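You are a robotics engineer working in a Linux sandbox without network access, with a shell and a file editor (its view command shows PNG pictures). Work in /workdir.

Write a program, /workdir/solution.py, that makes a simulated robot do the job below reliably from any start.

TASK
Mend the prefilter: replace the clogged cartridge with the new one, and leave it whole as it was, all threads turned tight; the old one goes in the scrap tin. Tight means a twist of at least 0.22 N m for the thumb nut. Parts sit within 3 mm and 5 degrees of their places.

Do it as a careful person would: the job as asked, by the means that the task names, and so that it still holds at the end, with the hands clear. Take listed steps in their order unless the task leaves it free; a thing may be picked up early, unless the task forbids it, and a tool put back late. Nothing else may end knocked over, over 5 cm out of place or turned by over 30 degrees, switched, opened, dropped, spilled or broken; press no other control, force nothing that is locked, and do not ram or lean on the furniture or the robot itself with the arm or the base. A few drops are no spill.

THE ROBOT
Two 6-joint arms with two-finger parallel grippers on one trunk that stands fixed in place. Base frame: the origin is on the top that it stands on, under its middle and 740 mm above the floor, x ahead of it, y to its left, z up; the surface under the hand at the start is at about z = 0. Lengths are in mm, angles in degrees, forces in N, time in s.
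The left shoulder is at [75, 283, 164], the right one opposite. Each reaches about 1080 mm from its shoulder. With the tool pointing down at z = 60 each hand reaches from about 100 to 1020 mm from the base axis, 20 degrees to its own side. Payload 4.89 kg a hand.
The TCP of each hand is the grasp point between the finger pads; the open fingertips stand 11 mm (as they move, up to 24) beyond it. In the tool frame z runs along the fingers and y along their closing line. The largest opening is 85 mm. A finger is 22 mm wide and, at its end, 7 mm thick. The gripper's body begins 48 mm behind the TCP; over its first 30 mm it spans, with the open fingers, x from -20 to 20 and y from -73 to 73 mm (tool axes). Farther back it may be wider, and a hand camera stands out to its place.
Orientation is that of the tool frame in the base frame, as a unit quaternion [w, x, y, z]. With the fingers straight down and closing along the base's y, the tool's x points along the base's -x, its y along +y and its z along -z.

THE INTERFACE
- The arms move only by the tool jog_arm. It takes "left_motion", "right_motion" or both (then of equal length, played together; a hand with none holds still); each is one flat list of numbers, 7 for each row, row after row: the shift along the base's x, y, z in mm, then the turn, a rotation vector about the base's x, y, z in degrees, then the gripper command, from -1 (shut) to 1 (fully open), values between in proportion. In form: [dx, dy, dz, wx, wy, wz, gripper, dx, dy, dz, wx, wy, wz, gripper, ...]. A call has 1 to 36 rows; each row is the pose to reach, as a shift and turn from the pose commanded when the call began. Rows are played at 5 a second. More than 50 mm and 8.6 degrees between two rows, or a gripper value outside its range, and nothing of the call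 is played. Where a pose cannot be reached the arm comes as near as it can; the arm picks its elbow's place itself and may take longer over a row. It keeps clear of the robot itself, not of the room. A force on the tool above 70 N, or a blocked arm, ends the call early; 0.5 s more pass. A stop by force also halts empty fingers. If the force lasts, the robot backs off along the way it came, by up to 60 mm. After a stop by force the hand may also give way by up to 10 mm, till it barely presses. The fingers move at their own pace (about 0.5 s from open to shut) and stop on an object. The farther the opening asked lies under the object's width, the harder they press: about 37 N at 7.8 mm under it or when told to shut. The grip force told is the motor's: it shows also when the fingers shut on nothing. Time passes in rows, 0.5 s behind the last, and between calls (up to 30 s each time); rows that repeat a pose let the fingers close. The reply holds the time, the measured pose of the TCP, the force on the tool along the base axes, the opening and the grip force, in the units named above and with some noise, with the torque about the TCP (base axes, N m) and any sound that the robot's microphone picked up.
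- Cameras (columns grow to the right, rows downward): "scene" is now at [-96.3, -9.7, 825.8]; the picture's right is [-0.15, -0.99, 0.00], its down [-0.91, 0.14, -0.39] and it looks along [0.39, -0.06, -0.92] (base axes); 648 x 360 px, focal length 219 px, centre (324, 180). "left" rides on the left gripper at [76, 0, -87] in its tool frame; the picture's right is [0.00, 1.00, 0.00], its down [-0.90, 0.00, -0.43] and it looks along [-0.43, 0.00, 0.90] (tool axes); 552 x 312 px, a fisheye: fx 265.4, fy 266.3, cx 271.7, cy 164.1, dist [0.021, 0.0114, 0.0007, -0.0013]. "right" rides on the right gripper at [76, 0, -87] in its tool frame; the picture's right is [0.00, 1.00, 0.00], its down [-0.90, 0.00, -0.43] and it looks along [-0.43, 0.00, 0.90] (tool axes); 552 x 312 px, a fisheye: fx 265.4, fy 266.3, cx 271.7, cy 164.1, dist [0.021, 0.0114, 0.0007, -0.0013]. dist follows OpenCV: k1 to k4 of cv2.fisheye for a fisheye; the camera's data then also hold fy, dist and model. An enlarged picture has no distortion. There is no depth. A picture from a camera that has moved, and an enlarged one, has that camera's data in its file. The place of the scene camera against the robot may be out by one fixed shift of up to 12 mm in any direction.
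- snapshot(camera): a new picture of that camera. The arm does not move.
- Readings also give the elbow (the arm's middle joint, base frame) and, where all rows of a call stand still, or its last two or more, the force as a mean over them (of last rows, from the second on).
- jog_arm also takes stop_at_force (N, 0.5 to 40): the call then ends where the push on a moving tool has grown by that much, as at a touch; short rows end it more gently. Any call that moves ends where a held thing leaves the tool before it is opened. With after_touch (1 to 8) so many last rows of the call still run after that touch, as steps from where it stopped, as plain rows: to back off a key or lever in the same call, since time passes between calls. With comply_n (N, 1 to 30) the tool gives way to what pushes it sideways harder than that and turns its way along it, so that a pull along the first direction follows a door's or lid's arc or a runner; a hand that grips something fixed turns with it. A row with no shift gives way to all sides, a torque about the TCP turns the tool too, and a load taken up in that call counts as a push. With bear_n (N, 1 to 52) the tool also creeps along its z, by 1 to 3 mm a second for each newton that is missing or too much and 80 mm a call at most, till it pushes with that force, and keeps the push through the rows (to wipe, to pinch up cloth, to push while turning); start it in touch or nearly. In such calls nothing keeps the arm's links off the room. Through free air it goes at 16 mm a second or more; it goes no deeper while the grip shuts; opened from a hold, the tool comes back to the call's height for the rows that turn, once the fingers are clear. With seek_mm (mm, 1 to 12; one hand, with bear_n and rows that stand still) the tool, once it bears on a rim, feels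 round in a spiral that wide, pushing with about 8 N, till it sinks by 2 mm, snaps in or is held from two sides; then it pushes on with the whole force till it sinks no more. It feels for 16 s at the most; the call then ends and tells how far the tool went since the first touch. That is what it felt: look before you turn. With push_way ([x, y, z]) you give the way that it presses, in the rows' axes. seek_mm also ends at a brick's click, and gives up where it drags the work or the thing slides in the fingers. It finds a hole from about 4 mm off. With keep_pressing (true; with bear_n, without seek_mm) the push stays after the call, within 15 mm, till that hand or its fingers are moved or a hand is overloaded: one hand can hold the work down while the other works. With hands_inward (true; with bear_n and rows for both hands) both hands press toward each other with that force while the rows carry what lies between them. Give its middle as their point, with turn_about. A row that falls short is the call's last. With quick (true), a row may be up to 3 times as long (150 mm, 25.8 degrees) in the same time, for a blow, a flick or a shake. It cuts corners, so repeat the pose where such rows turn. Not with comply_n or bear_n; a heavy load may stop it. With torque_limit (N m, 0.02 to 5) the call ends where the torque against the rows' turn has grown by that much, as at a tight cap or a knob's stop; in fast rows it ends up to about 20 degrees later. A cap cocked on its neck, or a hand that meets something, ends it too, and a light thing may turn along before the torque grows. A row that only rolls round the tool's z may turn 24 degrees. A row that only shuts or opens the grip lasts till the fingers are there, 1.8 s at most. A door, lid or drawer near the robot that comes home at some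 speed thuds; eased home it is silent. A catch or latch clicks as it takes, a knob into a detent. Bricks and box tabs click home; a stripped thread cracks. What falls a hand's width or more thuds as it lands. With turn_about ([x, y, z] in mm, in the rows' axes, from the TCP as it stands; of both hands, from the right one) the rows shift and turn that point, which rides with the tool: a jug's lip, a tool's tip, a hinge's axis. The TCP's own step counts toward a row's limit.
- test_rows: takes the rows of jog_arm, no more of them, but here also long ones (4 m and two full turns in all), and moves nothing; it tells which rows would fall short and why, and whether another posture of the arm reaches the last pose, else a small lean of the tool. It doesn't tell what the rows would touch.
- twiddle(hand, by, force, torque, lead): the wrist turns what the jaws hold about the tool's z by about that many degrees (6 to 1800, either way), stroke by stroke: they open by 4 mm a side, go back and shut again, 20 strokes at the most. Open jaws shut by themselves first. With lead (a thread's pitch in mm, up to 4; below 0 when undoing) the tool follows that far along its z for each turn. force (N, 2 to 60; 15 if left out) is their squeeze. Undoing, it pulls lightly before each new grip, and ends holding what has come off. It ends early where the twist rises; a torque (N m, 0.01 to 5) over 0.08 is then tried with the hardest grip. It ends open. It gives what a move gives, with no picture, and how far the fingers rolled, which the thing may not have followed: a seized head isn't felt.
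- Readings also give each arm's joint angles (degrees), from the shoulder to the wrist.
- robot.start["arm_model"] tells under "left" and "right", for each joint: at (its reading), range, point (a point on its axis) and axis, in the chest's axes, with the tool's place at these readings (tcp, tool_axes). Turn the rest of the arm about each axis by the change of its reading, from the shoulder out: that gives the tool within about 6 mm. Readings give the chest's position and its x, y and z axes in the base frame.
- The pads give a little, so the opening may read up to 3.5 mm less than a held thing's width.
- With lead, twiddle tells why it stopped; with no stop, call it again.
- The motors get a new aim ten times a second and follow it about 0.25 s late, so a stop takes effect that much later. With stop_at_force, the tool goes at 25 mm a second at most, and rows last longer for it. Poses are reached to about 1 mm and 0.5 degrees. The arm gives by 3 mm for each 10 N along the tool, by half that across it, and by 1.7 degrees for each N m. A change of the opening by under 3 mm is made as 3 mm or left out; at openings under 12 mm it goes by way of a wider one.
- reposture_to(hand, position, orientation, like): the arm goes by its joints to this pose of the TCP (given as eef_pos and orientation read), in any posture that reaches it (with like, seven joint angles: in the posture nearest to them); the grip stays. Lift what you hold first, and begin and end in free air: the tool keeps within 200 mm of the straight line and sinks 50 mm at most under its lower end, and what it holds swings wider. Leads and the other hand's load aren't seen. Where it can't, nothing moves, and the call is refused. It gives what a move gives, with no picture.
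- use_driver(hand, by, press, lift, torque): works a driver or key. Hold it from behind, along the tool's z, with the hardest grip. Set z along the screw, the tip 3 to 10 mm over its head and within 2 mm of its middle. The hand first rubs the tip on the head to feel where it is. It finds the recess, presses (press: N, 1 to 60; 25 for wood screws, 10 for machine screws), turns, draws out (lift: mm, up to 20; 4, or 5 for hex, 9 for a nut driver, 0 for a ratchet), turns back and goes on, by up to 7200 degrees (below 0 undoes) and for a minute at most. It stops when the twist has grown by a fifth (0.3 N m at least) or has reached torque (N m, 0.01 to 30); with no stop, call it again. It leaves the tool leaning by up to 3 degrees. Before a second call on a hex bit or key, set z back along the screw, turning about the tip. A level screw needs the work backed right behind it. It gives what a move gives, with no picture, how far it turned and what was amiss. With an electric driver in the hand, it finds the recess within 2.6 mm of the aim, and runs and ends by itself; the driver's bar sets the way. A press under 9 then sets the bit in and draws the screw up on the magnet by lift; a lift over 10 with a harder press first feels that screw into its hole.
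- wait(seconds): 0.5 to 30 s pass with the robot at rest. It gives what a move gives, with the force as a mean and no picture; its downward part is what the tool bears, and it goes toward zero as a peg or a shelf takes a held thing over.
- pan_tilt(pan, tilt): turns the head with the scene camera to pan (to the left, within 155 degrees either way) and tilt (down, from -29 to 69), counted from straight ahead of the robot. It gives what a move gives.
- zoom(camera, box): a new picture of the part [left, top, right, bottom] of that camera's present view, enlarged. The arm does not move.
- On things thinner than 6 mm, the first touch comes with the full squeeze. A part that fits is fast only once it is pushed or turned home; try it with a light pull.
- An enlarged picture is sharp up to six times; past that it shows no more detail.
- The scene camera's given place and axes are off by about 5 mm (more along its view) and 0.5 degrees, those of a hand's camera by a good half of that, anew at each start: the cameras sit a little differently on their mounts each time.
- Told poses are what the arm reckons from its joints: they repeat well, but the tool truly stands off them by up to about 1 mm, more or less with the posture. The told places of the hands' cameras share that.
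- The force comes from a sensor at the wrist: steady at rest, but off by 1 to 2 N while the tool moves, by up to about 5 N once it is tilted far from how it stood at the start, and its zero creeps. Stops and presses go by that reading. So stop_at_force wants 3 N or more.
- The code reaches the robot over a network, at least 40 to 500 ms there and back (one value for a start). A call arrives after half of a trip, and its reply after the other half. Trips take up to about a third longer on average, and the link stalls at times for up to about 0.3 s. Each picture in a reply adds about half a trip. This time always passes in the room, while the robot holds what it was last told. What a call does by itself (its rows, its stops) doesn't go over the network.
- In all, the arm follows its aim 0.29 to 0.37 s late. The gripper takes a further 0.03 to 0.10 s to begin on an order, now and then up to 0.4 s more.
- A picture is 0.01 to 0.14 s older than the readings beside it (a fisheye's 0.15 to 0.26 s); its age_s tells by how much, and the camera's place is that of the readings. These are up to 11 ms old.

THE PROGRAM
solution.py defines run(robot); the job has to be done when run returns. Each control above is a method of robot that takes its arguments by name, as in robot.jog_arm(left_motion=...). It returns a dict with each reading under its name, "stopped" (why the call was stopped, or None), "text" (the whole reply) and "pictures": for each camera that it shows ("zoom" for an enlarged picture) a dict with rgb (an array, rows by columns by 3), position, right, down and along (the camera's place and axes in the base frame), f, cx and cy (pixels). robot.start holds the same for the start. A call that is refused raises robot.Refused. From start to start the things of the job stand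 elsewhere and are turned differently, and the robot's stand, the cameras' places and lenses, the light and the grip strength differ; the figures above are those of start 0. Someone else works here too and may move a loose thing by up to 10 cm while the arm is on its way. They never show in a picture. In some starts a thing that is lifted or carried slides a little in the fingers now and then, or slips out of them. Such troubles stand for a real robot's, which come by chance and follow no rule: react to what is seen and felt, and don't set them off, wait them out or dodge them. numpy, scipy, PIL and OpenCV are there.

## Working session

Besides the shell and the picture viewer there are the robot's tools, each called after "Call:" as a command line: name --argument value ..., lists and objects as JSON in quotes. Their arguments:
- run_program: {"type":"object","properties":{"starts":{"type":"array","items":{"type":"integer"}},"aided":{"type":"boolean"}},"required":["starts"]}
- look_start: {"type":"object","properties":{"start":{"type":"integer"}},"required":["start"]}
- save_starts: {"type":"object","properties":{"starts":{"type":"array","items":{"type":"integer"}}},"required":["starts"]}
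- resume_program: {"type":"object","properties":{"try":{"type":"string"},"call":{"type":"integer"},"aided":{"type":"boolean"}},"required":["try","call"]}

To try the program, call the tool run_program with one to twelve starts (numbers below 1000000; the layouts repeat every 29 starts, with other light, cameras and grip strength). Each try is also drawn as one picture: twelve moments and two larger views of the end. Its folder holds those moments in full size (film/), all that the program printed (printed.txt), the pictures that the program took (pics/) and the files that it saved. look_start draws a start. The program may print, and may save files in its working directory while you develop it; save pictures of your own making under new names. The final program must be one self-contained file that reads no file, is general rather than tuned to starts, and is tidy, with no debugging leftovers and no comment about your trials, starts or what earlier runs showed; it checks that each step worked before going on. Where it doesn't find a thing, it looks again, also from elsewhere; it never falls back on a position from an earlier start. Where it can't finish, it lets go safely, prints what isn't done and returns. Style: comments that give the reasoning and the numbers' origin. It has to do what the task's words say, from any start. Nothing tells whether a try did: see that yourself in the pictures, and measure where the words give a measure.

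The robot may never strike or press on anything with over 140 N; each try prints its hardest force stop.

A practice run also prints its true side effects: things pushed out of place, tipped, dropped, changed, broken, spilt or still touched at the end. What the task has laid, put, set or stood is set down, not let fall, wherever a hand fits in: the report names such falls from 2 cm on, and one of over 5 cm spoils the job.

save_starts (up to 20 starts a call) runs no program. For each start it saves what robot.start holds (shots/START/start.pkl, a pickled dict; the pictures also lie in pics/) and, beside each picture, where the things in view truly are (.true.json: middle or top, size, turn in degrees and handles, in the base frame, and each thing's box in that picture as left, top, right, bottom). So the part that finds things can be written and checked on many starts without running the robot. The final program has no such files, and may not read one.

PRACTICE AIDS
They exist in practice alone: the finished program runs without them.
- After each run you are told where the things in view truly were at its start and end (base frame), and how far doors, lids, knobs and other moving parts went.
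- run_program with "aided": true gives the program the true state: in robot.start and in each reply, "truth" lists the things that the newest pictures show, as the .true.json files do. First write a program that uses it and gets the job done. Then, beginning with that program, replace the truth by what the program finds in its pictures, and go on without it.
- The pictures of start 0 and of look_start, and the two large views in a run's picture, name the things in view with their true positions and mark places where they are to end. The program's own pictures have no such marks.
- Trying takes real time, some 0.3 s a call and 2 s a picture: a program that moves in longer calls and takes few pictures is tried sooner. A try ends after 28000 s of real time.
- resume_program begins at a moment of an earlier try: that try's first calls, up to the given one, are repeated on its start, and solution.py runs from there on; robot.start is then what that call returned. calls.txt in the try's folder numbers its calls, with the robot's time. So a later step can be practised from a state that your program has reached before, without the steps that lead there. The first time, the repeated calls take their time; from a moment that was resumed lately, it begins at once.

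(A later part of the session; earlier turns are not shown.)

View /tmp/a.png

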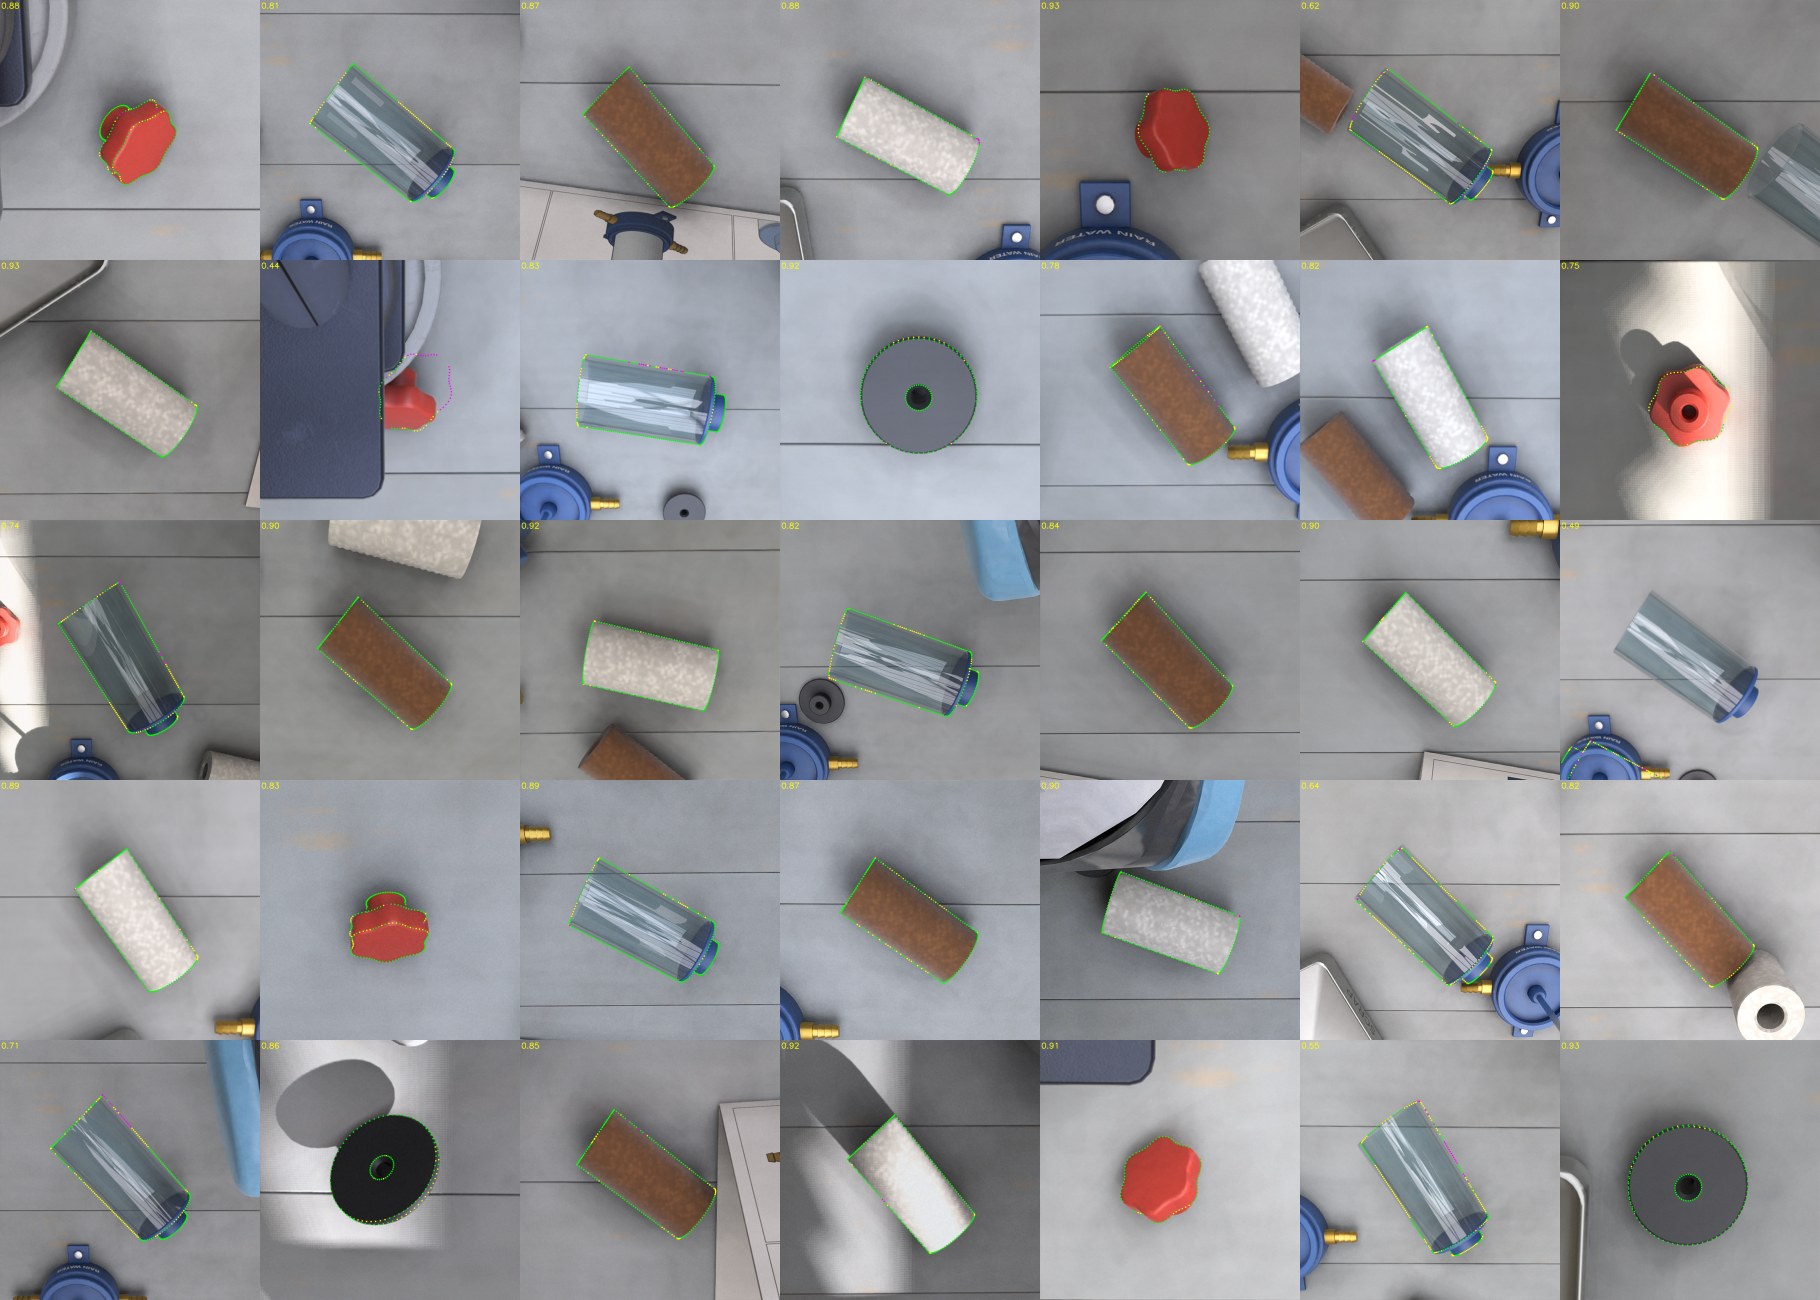

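```bash
cd /workdir; wc -l src/*.py; cat src/a_head.py; cat dev/mk.sh; cat dev/dbg.py
```

```text
   94 src/a_head.py
  352 src/b_vision.py
  282 src/c_arm.py
  541 src/d_job.py
 1269 total
"""Mend the rainwater prefilter.

The filter is a stack on a threaded rod that stands in a base screwed to the
bench: cartridge, sealing disc, housing, thumb nut.  The program takes the
stack apart, stands the parts on free bench, puts the clogged cartridge in the
scrap tin, builds the stack up again round the new one and tightens the nut.

The head camera finds things roughly.  Each hand camera is calibrated on the
filter itself and then measures every part before it is gripped, while it is
held and after it is put down.  Whatever is let go is first felt to stand.

Lengths are in mm, angles in degrees, forces in N and twists in N m, in the
base frame unless a comment says otherwise.
"""
from collections import namedtuple
from itertools import product

import cv2
import numpy as np
from scipy.optimize import least_squares
from scipy.spatial.transform import Rotation

# ---------------------------------------------------------------- the things

# Every part is round about its own z, with z = 0 at its foot.  The sizes are
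# the parts' own, as measured in close-up pictures.
#   face    inner radius, outer radius and height of a ring of plain colour
#   solids  the cylinders it is made of, the widest first: radius, bottom, top
#           and the depth of the nut's six lobes
#   bore    radius of the hole in its foot
#   edges   what shows sharply from above: radius, height, which half, lobes
#   seat    height of the foot over the bench when the part is fitted
#   lift    height of the TCP over the part's top in the grip: the fingertips
#           reach 22 past the TCP and must stop short of the next shoulder
#   width   what the jaws read when they hold it
#   rests   how else it can lie: tilt, and height of the foot over the bench
Part = namedtuple('Part', 'name colour height face solids bore edges seat lift width rests')

NUT = Part('thumb nut', 'red', 22, (0, 15, 21), ((17.6, 12, 21, 1.25), (9, 0.5, 12, 0)), 4.3,
           ((17.45, 20.9, 'far', 1.25), (17.7, 13.8, 'near', 1.25)),
           162, 6, 37.6, ((51, 6.5), (90, 19), (180, 22)))
HOUSING = Part('housing', 'blue', 136, (19, 31, 121), ((33, 0, 121, 0), (18, 121, 135.5, 0)), 0,
               ((33, 118, 'near', 0), (32.9, 121.1, 'far', 0), (17.2, 136, 'all', 0),
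                (4.55, 136, 'all', 0)), 26, 10, 36.1, ((90, 33),))
DISC = Part('sealing disc', 'black', 18, (7, 23, 3), ((25, 0, 3, 0), (11, 3, 17.5, 0)), 5.6,
            ((24.9, -0.3, 'near', 0), (25, 2.8, 'far', 0), (10.2, 17.8, 'all', 0),
             (4.55, 17.8, 'all', 0)), 121, 12, 22.0, ((136, 20), (180, 18)))
OLD = Part('clogged cartridge', 'brown', 95, (13, 22, 95), ((23.7, 0, 95, 0),), 0,
           ((23.2, 95, 'all', 0), (9.5, 93, 'all', 0), (24, 95, 'flanks', 0)),
           26, 7, 47.9, ((90, 24),))
NEW = OLD._replace(name='new cartridge', colour='white')
# The whole filter as it shows from above: the nut's head over the housing's cap.
FILTER = Part('prefilter', 'red', 184, (0, 15, 183), ((17.6, 147, 183, 1.25),), 0,
              ((17.45, 182.9, 'far', 1.25), (17.7, 175.8, 'near', 1.25),
               (33, 144, 'near', 0), (32.9, 147.1, 'far', 0)), 0, 0, 0, ())

ROD_TOP = 174
PITCH = 1.0                              # the rod is M6
TIN_RIM, TIN_FLOOR = 35, 4               # heights
TIN_SIZE = np.array([146, 116])          # between the middles of its walls

# Colours against the grey bench, which cancels the light's and the camera's
# cast: log(red / green), log(blue / green), log brightness, and how far each
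# strays between light and shade.
COLOURS = {'red': ((0.68, -0.04, -0.16), (0.25, 0.2, 1.0)),
           'blue': ((-0.2, 0.31, -0.3), (0.13, 0.15, 0.8)),
           'brown': ((0.3, -0.23, -0.47), (0.12, 0.12, 0.8)),
           'black': ((0.0, 0.04, -0.65), (0.1, 0.1, 0.4)),
           'white': ((0.03, -0.04, 0.3), (0.1, 0.1, 0.6))}

UP = np.array([0.0, 0.0, 1.0])


class Mishap(Exception):
    """A step went wrong in a way that a fresh look and another go may mend."""


def turn(degrees):
    """The matrix of a rotation vector."""
    return Rotation.from_rotvec(degrees, degrees=True).as_matrix()


def at_height(point, z):
    return np.array([point[0], point[1], z], float)


def apart(a, b):
    """The distance of two points as seen from above."""
    return float(np.hypot(a[0] - b[0], a[1] - b[1]))


def tilt_of(axes):
    return float(np.degrees(np.arccos(np.clip(axes[2, 2], -1, 1))))

#!/bin/sh
# mk.sh [extra dev files...]  -> solution.py
cd /workdir; cat src/[a-z]_*.py "$@" > solution.py; cat src/[a-z]_*.py > dev/S.py

# ---- dev only
import builtins, traceback, time
np.set_printoptions(precision=1, suppress=True, linewidth=200)
_log=open('log.txt','w'); _J=[None]; _n=[0]
def _L(*a):
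    t=_J[0].left.readings['t'] if _J[0] else 0
    builtins.print(f'[{t:.0f} #{_n[0]}]',*a,file=_log,flush=True)
def print(*a): _L('PRINT',*a); builtins.print(*a)
_TN={'thumb nut':'thumb nut','housing':'filter housing','sealing disc':'sealing disc','clogged cartridge':'clogged cartridge','new cartridge':'new cartridge','prefilter':'filter housing'}
_K={}
def _tr(part):
    t=_K.get(_TN[part.name]); return t and (t['centre'][:2],t['foot_top_z'][0],t['yaw'],t['tilt'])
_call=Arm.call
def _c(self,control,**a):
    r=_call(self,control,**a); _n[0]+=1
    for t in r.get('truth') or []: _K[t['name']]=t
    ex=[l for l in r['text'].split('\n') if control=='jog_arm' and (not l.startswith(('t:','left','right','chest','head pan','stop','hardest')) or 'out of reach' in l)]
    if ex: _L('TEXT',ex)
    if r.get('stopped') and control=='jog_arm': _L('   stop',r['stopped'][:150] if 'as much as' not in r['stopped'] else '',{k:v for k,v in a.items() if 'motion' not in k},self.tcp,'yaw %.1f'%self.pose.yaw,r[self.side+'_force'],_tr(self.held) if self.held else '')
    return r
Arm.call=_c
_meas=measure
def measure(view,part,foot,axes=np.eye(3),rise=2,tilt=0):
    s=_meas(view,part,foot,axes,rise,tilt)
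    _L('   measure',part.name,'exp',foot,'->',*((s.foot,'tilt %.1f q %.2f'%(tilt_of(s.axes),s.quality),'spin %.1f'%(np.degrees(np.arctan2(s.axes[1,0],s.axes[0,0]))%60) if part is NUT else '') if s else ['NONE']),_tr(part) or '')
    return s
_ft=find_tin
def find_tin(view,c,r):
    o=_ft(view,c,r); _L('   tin',o[0],o[1],round(o[2],2)); return o
def _wrap(cls,name):
    f=getattr(cls,name)
    def g(self,*a,**k):
        if cls is Job: _J[0]=self
        _L(name,(self.arm if cls is Job else self).side,*[x.name if isinstance(x,Part) else x for x in a if not isinstance(x,list)])
        r=f(self,*a,**k)
        if name=='calibrate': _L('   rod',self.arm.rod,'mount',self.arm.mount)
        if name=='check_grasp': _L('   grasp top',self.grasp[0]+self.held.height*self.grasp[1],np.degrees(self.grasp[1][:2]))
        if name=='tighten': _L('   tight',r,'yaw %.1f'%self.arm.pose.yaw,_tr(NUT))
        return r
    setattr(cls,name,g)
for _m in 'get_ready calibrate take_off discard put_on fasten recover search set_down unscrew start_thread screw_on tighten fit_on_rod scrap grip'.split(): _wrap(Job,_m)
_wrap(Arm,'check_grasp')
```

```bash
cd /workdir; cat src/b_vision.py
```

```text
# -------------------------------------------------------------------- seeing

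CELL = 1.5      # grid of the plan views: about a pixel of an unenlarged picture

# foot and axes: the part's pose.  quality: the share of its edges that were
# found where the pose puts them.  mount: see View.
Sighting = namedtuple('Sighting', 'foot axes quality mount')


class View:
    """A picture and its camera.

    hand is (TCP, tool axes, opening) if the camera rides on a gripper.  mount
    is then the camera's place in the tool frame and its turn against the told
    axes.  Reckoning its place from the TCP, not from the picture's own data,
    puts what it sees in the very frame in which the hand is steered.
    """

    def __init__(self, picture, hand=None, mount=None):
        self.picture, self.hand, self.mount = picture, hand, mount
        # Logarithms make an edge equally strong in light and in shade; the 12
        # keeps the grain of black areas from looking like edges.
        self.log = cv2.GaussianBlur(np.log(picture['rgb'].astype(np.float32) + 12), (0, 0), 0.8)

    def camera(self, extra=0):
        """The camera's place and axes, with extra added to the mount."""
        axes = np.array([self.picture[key] for key in ('right', 'down', 'along')], float)
        if self.hand is None:
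            return np.array(self.picture['position'], float), axes
        (tcp, tool, _), mount = self.hand, self.mount + extra
        return tcp + tool @ mount[:3], axes @ turn(tool @ mount[3:]).T

    def project(self, points, extra=0):
        eye, axes = self.camera(extra)
        lens = self.picture
        x, y, z = np.moveaxis((points - eye) @ axes.T, -1, 0)
        if lens.get('model') == 'fisheye':
            radius = np.hypot(x, y) + 1e-9
            angle = np.arctan2(radius, z)
            scale = angle * np.polyval([*lens['dist'][::-1], 1], angle ** 2) / radius
        else:
            scale = 1 / np.maximum(z, 1e-3)
        return np.stack([lens['f'] * x * scale + lens['cx'],
                         lens.get('fy', lens['f']) * y * scale + lens['cy']], -1)

    def sees(self, points, extra=0):
        """Which points lie in the picture and not behind a finger."""
        pixels = self.project(points, extra)
        rows, columns = self.log.shape[:2]
        seen = (pixels > 3).all(-1) & (pixels < (columns - 4, rows - 4)).all(-1)
        if self.hand is None:
            return seen
        # The fingers fill |x| < 13, z < 24 of the tool frame outside the opening.
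        tcp, tool, opening = self.hand
        eye = (self.camera(extra)[0] - tcp) @ tool
        x, y, z = np.moveaxis((points - tcp) @ tool - eye, -1, 0)
        x, z = np.minimum(x, -1e-6), np.maximum(z, 1e-6)
        enter = (13 - eye[0]) / x
        leave = np.minimum(np.minimum((-13 - eye[0]) / x, (24 - eye[2]) / z), 1)
        return seen & ~((enter < leave) & (np.abs(eye[1] + leave * y) > opening / 2 - 1.5))

    def tint(self):
        """The picture in the terms of COLOURS.  Most of its middle shows bench."""
        rows, columns = self.log.shape[:2]
        middle = self.log[rows // 8:rows * 5 // 8, columns // 5:columns * 4 // 5]
        red, green, blue = np.moveaxis(self.log - np.median(middle, axis=(0, 1)), -1, 0)
        bright = (red + green + blue) / 3
        bleached = 1 + 1.5 * np.maximum(bright - 0.1, 0)    # sunlight washes colours out
        return np.dstack([(red - green) * bleached, (blue - green) * bleached, bright])

    def likeness(self, colour):
        mean, spread = COLOURS[colour]
        return np.exp(-0.5 * (((self.tint() - mean) / spread) ** 2).sum(2)).astype(np.float32)

    def plan(self, image, cells, z):
        """An image of this view redrawn as a map of the plane at height z."""
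        return sample(image, self.project(cells + z * UP))

    def grain(self, cells, z):
        """Edge directions in that map, as doubled angles so that the sign drops out."""
        flat = self.plan(self.log, cells, z)
        slope = (cv2.Sobel(flat, -1, 1, 0) + 1j * cv2.Sobel(flat, -1, 0, 1)) / 8
        square = (slope ** 2).sum(2)
        field = cv2.blur(np.dstack([square.real, square.imag, (abs(slope) ** 2).sum(2)]), (3, 3))
        # A step of 4 % a cell is well over the grain and counts half.
        return field[..., :2] / (field[..., 2:] + 0.04 ** 2) * self.sees(cells + z * UP)[..., None]


def sample(image, pixels):
    pixels = pixels.astype(np.float32)
    return cv2.remap(image, pixels[..., 0], pixels[..., 1], cv2.INTER_LINEAR,
                     borderMode=cv2.BORDER_REPLICATE)


def grid(centre, reach):
    steps = np.arange(-round(reach / CELL), round(reach / CELL) + 1) * CELL
    x, y = np.meshgrid(centre[0] + steps, centre[1] + steps)
    return np.dstack([x, y, 0 * x])


def correlate(image, kernel):
    return cv2.filter2D(image, -1, kernel, borderType=cv2.BORDER_CONSTANT)


def ring_mean(image, inner, outer):
    radius = np.linalg.norm(grid((0, 0), outer), axis=2)
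    kernel = ((radius >= inner) & (radius <= outer)).astype(np.float32)
    return correlate(image, kernel / kernel.sum())


def rim_score(grain, points, normals):
    """For each cell, how much of this outline, centred there, runs along edges."""
    half = int(np.abs(points).max() / CELL) + 2
    kernel = np.zeros((2 * half + 1, 2 * half + 1, 2), np.float32)
    columns, rows = (np.round(points / CELL).astype(int) + half).T
    np.add.at(kernel, (rows, columns), np.c_[np.cos(2 * normals), np.sin(2 * normals)])
    return sum(correlate(grain[..., k], kernel[..., k]) for k in (0, 1)) / len(points)


def box_score(grain, size, yaw, corner):
    """rim_score of a rectangle, leaving out its corners."""
    run = np.linspace(-1, 1, 30)
    length, width = np.asarray(size) / 2
    sides = [np.c_[run * (length - corner), np.full(30, s * width)] for s in (1, -1)]
    ends = [np.c_[np.full(30, s * length), run * (width - corner)] for s in (1, -1)]
    points = np.concatenate(sides + ends) @ turn(yaw * UP)[:2, :2].T
    return rim_score(grain, points, np.radians(np.repeat([90, 90, 0, 0], 30) + yaw))


def ring_score(view, part, cells, z):
    """For each cell, how well the part's larger rims show if its foot is there."""
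    angles = np.radians(np.arange(0, 360, 3))
    circle = np.c_[np.cos(angles), np.sin(angles)]
    rims = [rim_score(view.grain(cells, z + height), radius * circle, angles)
            for radius, height, side, _ in part.edges if side in ('all', 'far') and radius > 8]
    return np.prod(np.clip(rims, 0, 1), axis=0) ** (1 / len(rims))


def peak(score, cells):
    return cells[np.unravel_index(score.argmax(), score.shape)]


def guesses(view, part, centre, reach):
    """The likeliest feet of a standing part round centre, at centre's height."""
    cells, z = grid(centre, reach + 40), centre[2]
    inner, outer, height = part.face
    score = ring_mean(view.plan(view.likeness(part.colour), cells, z + height), inner, outer)
    score *= ring_score(view, part, cells, z)
    if part is FILTER:
        score *= np.sqrt(ring_mean(view.plan(view.likeness('blue'), cells, 147), 19, 31).clip(0))
    found = []
    while len(found) < 3 and score.max() > 0.12:        # bare bench stays under this
        found.append(at_height(peak(score, cells), z))
        score[np.linalg.norm(cells - peak(score, cells), axis=2) < 30] = 0
    return found


def find_tin(view, centre, reach):
    """The tin's middle, its yaw and the share of its rim that was seen."""
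    cells = grid(centre, reach + 100)
    grain = view.grain(cells, TIN_RIM)
    best = None, 0, -1
    for yaw in range(0, 180, 4):
        score = box_score(grain, TIN_SIZE, yaw, corner=12)
        if score.max() > best[2]:
            best = peak(score, cells), yaw, float(score.max())
    return best


def bare_bench(view, cells):
    """For each cell, how far it is to anything that doesn't look like bare bench."""
    tint = cv2.medianBlur(view.plan(view.tint(), cells, 0), 5)
    contrast = np.abs(tint - cv2.GaussianBlur(tint, (0, 0), 10 / CELL))
    marked = (contrast > (0.05, 0.05, 0.07)).any(2).astype(np.uint8)
    # What is under 6 mm across is a joint of the planks.
    marked = cv2.morphologyEx(marked, cv2.MORPH_OPEN, np.ones((4, 4), np.uint8))
    return CELL * cv2.distanceTransform((1 - marked) * view.sees(cells), cv2.DIST_L2, 5)


def rim(eye, radius, height, side='all', lobe=0):
    """Points of a round edge, or of its near or far half, each with its direction."""
    angles = np.radians(np.arange(0, 360, 5 if radius > 8 else 10))
    radii = radius + lobe * np.cos(6 * angles)
    edge = np.c_[radii * np.cos(angles), radii * np.sin(angles), np.full(len(radii), height)]
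    way = np.roll(edge, -1, 0) - np.roll(edge, 1, 0)
    way /= np.linalg.norm(way, axis=1, keepdims=True)
    facing = np.cross(eye - edge, way)[:, 2] / np.linalg.norm(eye - edge, axis=1)
    return np.c_[edge, way][{'all': facing > -2, 'near': facing > 0.05, 'far': facing < -0.05}[side]]


def flanks(eye, radius, bottom, top, step):
    """The same for the two lines along which a cylinder's wall turns away from eye."""
    spread = np.arccos(min(1, radius / max(np.hypot(*eye[:2]), 1)))
    angles = np.arctan2(eye[1], eye[0]) + np.array([spread, -spread] if spread > 0.5 else [])
    return np.reshape([[radius * np.cos(angle), radius * np.sin(angle), z, *UP]
                       for angle in angles for z in np.arange(bottom + step, top - 2, step)], (-1, 6))


def outline(part, eye):
    """Points of the part's edges that show from eye, and their directions (part's frame)."""
    if eye[2] - part.height > 0.7 * np.hypot(*eye[:2]):
        pieces = [flanks(eye, edge[0], 0, edge[1], 4.5) if edge[2] == 'flanks' else rim(eye, *edge)
                  for edge in part.edges]
    else:
        pieces = [rim(eye, part.bore, 0)] if part.bore and eye[2] < 0 else []
        for radius, bottom, top, lobe in part.solids:
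            pieces += [rim(eye, radius, bottom, lobe=lobe), rim(eye, radius, top, lobe=lobe)]
            pieces += [] if lobe else [flanks(eye, radius, bottom, top, 2)]
    points, ways = np.hsplit(np.concatenate(pieces), 2)
    rays = (eye - points) / np.linalg.norm(eye - points, axis=1, keepdims=True)
    x, y, z = (points + np.geomspace(3, 100, 24)[:, None, None] * rays).T
    hidden = np.any([(np.hypot(x, y) < radius - lobe - 0.3) & (z > bottom) & (z < top - 0.3)
                     for radius, bottom, top, lobe in part.solids], axis=(0, 2))
    return points[~hidden], ways[~hidden]


def match(view, part, foot, axes, extra, window):
    """Seek the picture's edge within about window of each point of the outline.

    Returns the points (part's frame), the pixels found, the edge normals in mm
    per pixel and a weight for each; None if next to nothing is in view.
    """
    eye = view.camera(extra)[0]
    local, ways = outline(part, (eye - foot) @ axes)
    seen = view.sees(foot + local @ axes.T, extra)
    if seen.sum() < max(20, len(seen) / 3):
        return None
    local, ways = local[seen], ways[seen]
    pixels = view.project(foot + local @ axes.T, extra)
    along = view.project(foot + (local + 0.1 * ways) @ axes.T, extra) - pixels
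    normals = along[:, ::-1] * (1, -1) / (np.linalg.norm(along, axis=1, keepdims=True) + 1e-9)
    mm_per_pixel = np.linalg.norm(foot + part.height * axes[:, 2] - eye) / view.picture['f']
    span = max(window / mm_per_pixel, 2)
    steps = np.arange(-np.ceil(span) - 1, np.ceil(span) + 1.1, 0.5)
    profile = sample(view.log, pixels[:, None] + steps[:, None] * normals[:, None])
    slope = np.linalg.norm(profile[:, 2:] - profile[:, :-2], axis=2)
    before, here, after, steps = slope[:, :-2], slope[:, 1:-1], slope[:, 2:], steps[2:-2]
    merit = ((here >= after) & (here > before)) * np.sqrt(here) * np.exp(-(steps / span) ** 2)
    best = np.arange(len(local)), merit.argmax(1)
    before, here, after = before[best], here[best], after[best]
    # The top of the parabola through three slopes, half a pixel apart.
    offset = steps[best[1]] + 0.25 * (before - after) / np.minimum(before - 2 * here + after, -1e-6)
    weights = (merit[best] > 0) * here ** 2 / (here ** 2 + 0.04 ** 2)
    return local, pixels + offset[:, None] * normals, normals * mm_per_pixel, weights


def fit(views, part, foot, axes, rise, tilt=0, calibrate=False, windows=(3, 2, 1.5, 1, 0.7)):
    """Move the part's model from this pose till its outline lies on the pictures' edges.

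    It slides and spins freely; rise and tilt tell how far it may be expected to
    be off in height and plumb.  With calibrate the camera's mount is fitted too,
    from the 3 mm and 0.3 degrees that the hand cameras are said to be off by.
    """
    lobed = part.edges[0][3] > 0
    slack = np.r_[5, 5, rise, tilt, tilt, 30 * lobed, np.repeat([3.5, 0.35], 3) * calibrate]
    free, state = slack > 0, np.zeros(12)

    def pose():
        # It tilts about its top, where most of the edges are.
        now = axes @ turn(state[3:6])
        return foot + state[:3] + part.height * (axes[:, 2] - now[:, 2]), now

    def misses():
        origin, now = pose()
        return np.concatenate([
            ((view.project(origin + local @ now.T, state[6:]) - pixels) * normals).sum(1)
            for view, (local, pixels, normals, _) in matched])

    def cost(values):
        state[free] = values
        miss = misses() / (window / 4)
        # Cauchy's loss: stray edges, of shadows or print, count for little.
        return np.r_[np.sign(miss) * np.sqrt(weights * np.log1p(miss ** 2)), values / slack[free]]

    for window in windows:
        matched = [(view, match(view, part, *pose(), state[6:], window)) for view in views]
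        if any(found is None for _, found in matched):
            return Sighting(foot, axes, 0.0, views[0].mount)
        weights = np.concatenate([found[3] for _, found in matched])
        state[free] = least_squares(cost, state[free], x_scale=slack[free], max_nfev=12).x
    # An edge counts if it is within about a pixel, and under a chamfer's width, of its place.
    tolerance = max(0.43 * windows[-1], np.linalg.norm(matched[0][1][2][0]))
    quality = np.mean((weights > 0.4) * np.exp(-(misses() / tolerance) ** 2))
    return Sighting(*pose(), float(quality), views[0].mount + state[6:])


def measure(view, part, foot, axes=np.eye(3), rise=2, tilt=0):
    """The pose of a part that is within some 15 mm of this one, or None if it isn't."""
    cells = grid(foot + part.height * axes[:, 2], 55)
    score = ring_score(view, part, cells, foot[2] + part.height * (axes[2, 2] - 1))
    middle = cells[len(cells) // 2, len(cells) // 2]
    shift = peak(score * (np.linalg.norm(cells - middle, axis=2) < 18), cells) - middle
    spins = (0, 20, 40) if part.edges[0][3] else (0,)
    best = max((fit([view], part, start, axes @ turn(spin * UP), rise, tilt)
                for start in (foot, foot + shift) for spin in spins), key=lambda s: s.quality)
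    # Chamfers double the edges a millimetre apart, so the fit may have caught on
    # the wrong ones: shake it along and across the line of sight.
    sight = view.camera()[1]
    for nudge in (sight[0], -sight[0], sight[1], -sight[1], 3 * sight[2], -3 * sight[2]):
        start = best.foot + nudge + part.height * (best.axes[:, 2] - axes[:, 2])
        spin = Rotation.from_matrix(axes.T @ best.axes).as_rotvec(degrees=True)[2]
        other = fit([view], part, start, axes @ turn(spin * UP), rise, tilt, windows=(1, 1, 0.7))
        best = max(best, other, key=lambda s: s.quality)
    # Chance edges meet up to a third of an outline, the part itself two thirds or more.
    return best if best.quality > 0.5 else None


def fallen_guesses(view, part, centre, reach):
    """The likeliest poses round centre of the part lying on its side or its head.

    Its outline changes with the line of sight, so the bench is searched tile by
    tile, each with the outline as it would show in the tile's middle.
    """
    count = int(np.ceil(reach / 60))
    half = reach / count
    steps = (2 * np.arange(count) + 1) * half - reach
    likeness, eye, found = view.likeness(part.colour), view.camera()[0], []
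    # The housing's wall is clear: only its cap shows the colour.
    core = (125 if part is HOUSING else part.height / 2) * UP
    for (tilt, rise), x, y in product(part.rests, steps, steps):
        lean = turn([0, tilt, 0])
        middle = centre + (x, y, rise + (lean @ core)[2])
        cells = grid(middle, half + 130 * (part is HOUSING) + 60)
        colour = ring_mean(view.plan(likeness, cells, middle[2]), 0, 10).clip(0)
        colour[np.abs(cells - at_height(middle, 0)).max(2) > half + 3] = 0
        if colour.max() < 0.2:
            continue
        grain = view.grain(cells, middle[2])
        for heading in range(0, 1 if tilt == 180 else 360, 10):
            axes = turn(heading * UP) @ lean
            points, ways = outline(part, (eye - middle) @ axes + core)
            # Where the rays through the outline, and through points just along it, meet the map.
            rays = middle - eye + (np.array([points, points + ways]) - core) @ axes.T
            here, along = (eye - middle + rays * (middle[2] - eye[2]) / rays[..., 2:])[..., :2]
            normals = np.arctan2(*(along - here).T[::-1]) + np.pi / 2
            score = rim_score(grain, here, normals) * np.sqrt(colour)
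            found.append((score.max(), at_height(peak(score, cells), middle[2]) - axes @ core, axes))
    found.sort(key=lambda guess: -guess[0])
    distinct = []
    for score, foot, axes in found:
        if score > 0.15 and not any(apart(foot, other) < 25 and axes[:, 2] @ others[:, 2] > 0.85
                                    for _, other, others in distinct):
            distinct.append((score, foot, axes))
    return distinct[:6]


def measure_fallen(view, part, foot, axes):
    """The pose of a fallen part that is within some 5 mm and 15 degrees of this one."""
    spins = (0, 20, 40) if part is NUT else (0,)
    return max((fit([view], part, foot, axes @ turn(spin * UP), 3, 8, windows=(5, 3, 2, 2))
                for spin in spins), key=lambda s: s.quality)
```

```bash
cd /workdir; cat src/c_arm.py
```

```text
# -------------------------------------------------------------------- an arm

DOWN = np.diag([-1.0, 1.0, -1.0])       # tool axes at yaw 0: the camera is on the robot's side
PLUMB = np.eye(3)
TRAVEL = 310        # TCP height at which the fingertips clear the 265 mm leaflet
CARRY = 195         # height of a carried part's foot: clear of the whole filter
HOVER = 45          # TCP over a part's top for a close-up, with the fingertips still clear
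PLAY = 18           # how much wider than a part the jaws open round it
# Out of the head camera's view and of the other arm's way.
REST = {'left': np.array([480.0, 400, 430]), 'right': np.array([480.0, -260, 430])}

# A wall runs close along the right arm's base, and test_rows knows nothing of
# the room.  So the right elbow and wrist, some 65 mm thick about their middles,
# stay within 45 mm of the base's axis on that side; where a straight way would
# fold the elbow out farther, the hand goes round by DETOUR.
WALL_LIMIT = -465
DETOUR = np.array([400.0, -250, 0])

# The TCP's position, the tool's turn about the vertical (counted on past 180, as
# the wrist has to turn) and its lean in its own axes.
Pose = namedtuple('Pose', 'position yaw lean', defaults=[PLUMB])


def axes_of(pose):
    return turn(pose.yaw * UP) @ DOWN @ pose.lean


def line(start, goal, step, swing):
    """Poses from start to goal, at most step mm and swing degrees apart."""
    lean = Rotation.from_matrix(start.lean.T @ goal.lean).as_rotvec(degrees=True)
    shift, yaw = goal.position - start.position, goal.yaw - start.yaw
    count = int(max(np.linalg.norm(shift) / step, (abs(yaw) + np.linalg.norm(lean)) / swing)) + 1
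    return [Pose(start.position + k * shift, start.yaw + k * yaw, start.lean @ turn(k * lean))
            for k in np.arange(1, count + 1) / count]


def rightmost_joint(pose):
    """The least y of the right arm's elbow and wrist at this pose.

    The lengths are those of robot.start['arm_model']: the arm turns about
    (60, -420) with its shoulder 164 high; upper arm 425, forearm 392; the wrist
    then steps 133 to the left, 100 ahead and 242 along the tool to the TCP.
    """
    tool = axes_of(pose)[:, 2]
    wrist = pose.position - 242 * tool - (60, -420, 164)
    bearing = np.arctan2(wrist[1], wrist[0]) - np.arcsin(min(1, 133 / np.hypot(*wrist[:2])))
    ahead = np.array([np.cos(bearing), np.sin(bearing), 0])
    step = np.cross(tool, np.cross(UP, ahead))
    wrist -= 100 * step / np.linalg.norm(step)
    out, span = wrist @ ahead, np.hypot(wrist @ ahead, wrist[2])
    bend = np.arccos(np.clip((425 ** 2 + span ** 2 - 392 ** 2) / (2 * 425 * span), -1, 1))
    elbow = 425 * np.cos(np.arctan2(wrist[2], out) + bend)
    return -420 + min(elbow * ahead[1], out * ahead[1])


class Arm:
    """One arm with its gripper and camera.  readings is shared by both arms."""

    def __init__(self, robot, readings, side):
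        self.robot, self.readings, self.side = robot, readings, side
        self.grip = 1.0                         # the gripper's standing order
        self.held = None                        # the part in the fingers
        self.grasp = None                       # its foot and its axis, in the tool frame
        self.rod = None                         # the rod's foot as this arm measures it
        picture = self.call('snapshot', camera=side)['pictures'][side]
        self.mount = np.r_[(picture['position'] - self.tcp) @ self.tool, 0, 0, 0]
        self.first_view = self.view(picture)

    # What the arm tells.

    @property
    def tcp(self):
        return np.array(self.readings[self.side + '_eef_pos'], float)

    @property
    def tool(self):
        w, x, y, z = self.readings[self.side + '_orientation']
        return Rotation.from_quat([x, y, z, w]).as_matrix()

    @property
    def opening(self):
        return self.readings[self.side + '_grip_width']

    def joint(self, index):
        """The first or last joint's angle; the two arms count them opposite ways round."""
        return self.readings[self.side + '_joint angles'][index] * (1 if self.side == 'left' else -1)

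    @property
    def pose(self):
        w, _, _, z = np.roll(Rotation.from_matrix(self.tool @ DOWN).as_quat(), 1)
        yaw = 2 * np.degrees(np.arctan2(z, w))
        yaw += 360 * round((self.joint(-1) - self.joint(0) - yaw) / 360)
        return Pose(self.tcp, yaw, DOWN @ turn(-yaw * UP) @ self.tool)

    @property
    def foot(self):
        """Where the held part's foot is."""
        return self.tcp + self.tool @ self.grasp[0]

    def call(self, control, **arguments):
        try:
            reply = getattr(self.robot, control)(**arguments)
        except self.robot.Refused as refusal:
            raise Mishap(f'{control} was refused: {refusal}') from refusal
        self.readings.update(reply)
        return reply

    # Looking.

    def view(self, picture):
        return View(picture, (self.tcp, self.tool, self.opening), self.mount)

    def snapshot(self):
        return self.view(self.call('snapshot', camera=self.side)['pictures'][self.side])

    def close_up(self, point, radius):
        # The camera rides on the tool, so the first picture tells where a point shows.
        first = self.first_view
        point = first.hand[0] + first.hand[1] @ ((point - self.tcp) @ self.tool)
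        half = radius * first.picture['f'] / np.linalg.norm(point - first.camera()[0])
        pixel, size = first.project(point), first.log.shape[1::-1]
        box = np.r_[np.maximum(pixel - half, 0), np.minimum(pixel + half, size)]
        reply = self.call('zoom', camera=self.side, box=[int(edge) for edge in box])
        return self.view(reply['pictures']['zoom'])

    def inspect(self, part, foot, axes=PLUMB, rise=2, tilt=0):
        """Measure a part that should be about there; None if it isn't."""
        view = self.close_up(foot + (part.height - 10) * axes[:, 2], part.face[1] + 28)
        return measure(view, part, foot, axes, rise, tilt)

    # Moving.

    def rows(self, poses):
        numbers, last = [], np.zeros(3)
        for pose in poses:
            vector = Rotation.from_matrix(axes_of(pose) @ self.tool.T).as_rotvec(degrees=True)
            if vector @ last < -90 ** 2:        # past half a turn: keep counting on
                vector *= 1 - 360 / np.linalg.norm(vector)
            numbers += [*(pose.position - self.tcp), *vector, self.grip]
            last = vector
        return [float(number) for number in numbers]

    def play(self, numbers, **options):
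        """Run rows.  Tells whether one of the options' limits ended them."""
        stopped = self.call('jog_arm', **{self.side + '_motion': numbers}, **options)['stopped']
        if self.held and self.opening < self.held.width - 5:
            part, self.held = self.held, None
            raise Mishap(f'the {part.name} slipped out of the fingers')
        if stopped and not options:
            raise Mishap(f'the {self.side} arm was stopped: {stopped}')
        return bool(stopped)

    def go(self, goal, speed=150, **options):
        """Move straight to a pose, and tell whether a limit ended the move first."""
        # Five rows a second; the last pose is repeated while the arm catches up.
        poses = line(self.pose, goal, speed / 5, 8) + [goal]
        for first in range(0, len(poses), 36):
            if self.play(self.rows(poses[first:first + 36]), **options):
                return True
        if np.linalg.norm(self.tcp - goal.position) > 6:
            raise Mishap(f'the {self.side} arm fell short of {goal.position.round()}')
        return False

    def settle(self, goal, speed=60):
        """Go to a pose in free air and trim away what the arm is off by."""
        for _ in range(3):
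            self.go(goal, speed)
            off = Rotation.from_matrix(axes_of(goal) @ self.tool.T).magnitude()
            if np.linalg.norm(self.tcp - goal.position) < 0.35 and np.degrees(off) < 0.3:
                return

    def feel(self, goal, force, speed=25):
        """Move slowly toward a pose.  Tells whether something was met with this force."""
        return self.go(goal, speed, stop_at_force=force)

    def shifted(self, shift):
        return self.pose._replace(position=self.tcp + shift)

    def lower(self, goal):
        """Come down through what should be free air, feeling for what may have been put there."""
        reach = self.tcp[2] - self.foot[2] if self.held else 24
        if self.tcp[2] > CARRY + reach > goal.position[2]:
            self.go(goal._replace(position=at_height(goal.position, CARRY + reach)))
        if self.feel(goal, 10):
            raise Mishap(f'something is in the way at {self.tcp.round()}')

    def travel_height(self):
        return max(TRAVEL, CARRY + self.held.height + self.held.lift if self.held else 0)

    def rise(self):
        if self.tcp[2] < self.travel_height() - 2:
            self.go(self.shifted((self.travel_height() - self.tcp[2]) * UP), 80 if self.held else 150)

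    def route(self, goal):
        """Corners of a way to a pose, up and over everything, or None if there is none."""
        here = self.pose
        height = max(self.travel_height(), goal.position[2])
        up = here._replace(position=at_height(here.position, max(height, here.position[2])))
        over = goal._replace(position=at_height(goal.position, height))
        ways = [[up, over, goal]]
        if self.side == 'right':
            ways.append([up, Pose(at_height(DETOUR, height), 0), over, goal])
        for way in ways:
            poses = [pose for start, end in zip([here] + way, way) for pose in line(start, end, 70, 30)]
            if self.side == 'right':
                # An arm that stands past the limit already may come back from it.
                limit = min(WALL_LIMIT, rightmost_joint(here) - 5, rightmost_joint(up) - 5)
                if min(map(rightmost_joint, poses)) < limit:
                    continue
            rows = self.rows(poses[::-1][::len(poses) // 37 + 1][::-1])
            if 'every row is in reach' in self.robot.test_rows(**{self.side + '_motion': rows}):
                return way
        return None

    def travel(self, way):
        """Follow a route as far as its last corner, over the goal."""
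        self.rise()
        for corner in way[1:-1]:
            self.go(corner, 120 if self.held else 200)

    def travel_to(self, goal):
        way = self.route(goal)
        if way is None:
            raise Mishap(f'the {self.side} arm has no way to {goal.position.round()}')
        self.travel(way)

    def rest(self):
        if np.linalg.norm(self.tcp - REST[self.side]) > 10:
            self.travel_to(Pose(REST[self.side], 0))

    # The wrist, for the nut.  Angles count anticlockwise as seen from above.

    def spin(self, angle, step=24, lead=0, **options):
        """Roll the tool, following a thread of this lead.  Tells whether a limit ended it."""
        count = int(abs(angle) / (step - 0.1)) + 1
        axis, numbers = -self.tool[:, 2], []
        for k in np.arange(1, count + 1) / count:
            numbers += [*(k * angle / 360 * lead * axis), *(k * angle * axis), self.grip]
        return self.play([float(number) for number in numbers], **options)

    def wind_to(self, wrist):
        self.spin(wrist - self.joint(-1))

    # The fingers.

    def set_jaws(self, grip):
        self.grip = float(np.clip(grip, -1, 1))
        self.play([0, 0, 0, 0, 0, 0, self.grip] * 3)

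    def open_for(self, part):
        self.held = None
        for _ in range(2):
            self.set_jaws((part.width + PLAY) / 42.5 - 1)
            if abs(self.opening - part.width - PLAY) < 6:
                return
        raise Mishap('the jaws do not open')

    def clamp(self, part):
        for _ in range(2):
            self.set_jaws(-1)
            if abs(self.opening - part.width) < 2.5:
                self.held = part
                self.grasp = (part.height + part.lift) * UP, -UP
                return
        raise Mishap(f'the jaws shut to {self.opening} mm, which is not the {part.name}')

    def check_grasp(self):
        """See how the part sits in the fingers now, for it may have slid."""
        foot, axis = self.grasp
        axes = self.tool @ Rotation.align_vectors([axis], [-UP])[0].as_matrix() @ DOWN
        seen = self.inspect(self.held, self.foot, axes, rise=4, tilt=6)
        if seen is None:
            raise Mishap(f'the {self.held.name} does not sit in the fingers as it should')
        self.grasp = (seen.foot - self.tcp) @ self.tool, seen.axes[:, 2] @ self.tool

    def holding_at(self, foot, yaw):
        """The pose in which the held part stands upright with its foot there."""
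        own_foot, axis = self.grasp
        pose = Pose(foot, yaw, Rotation.align_vectors([-UP], [axis])[0].as_matrix())
        return pose._replace(position=foot - axes_of(pose) @ own_foot)
```

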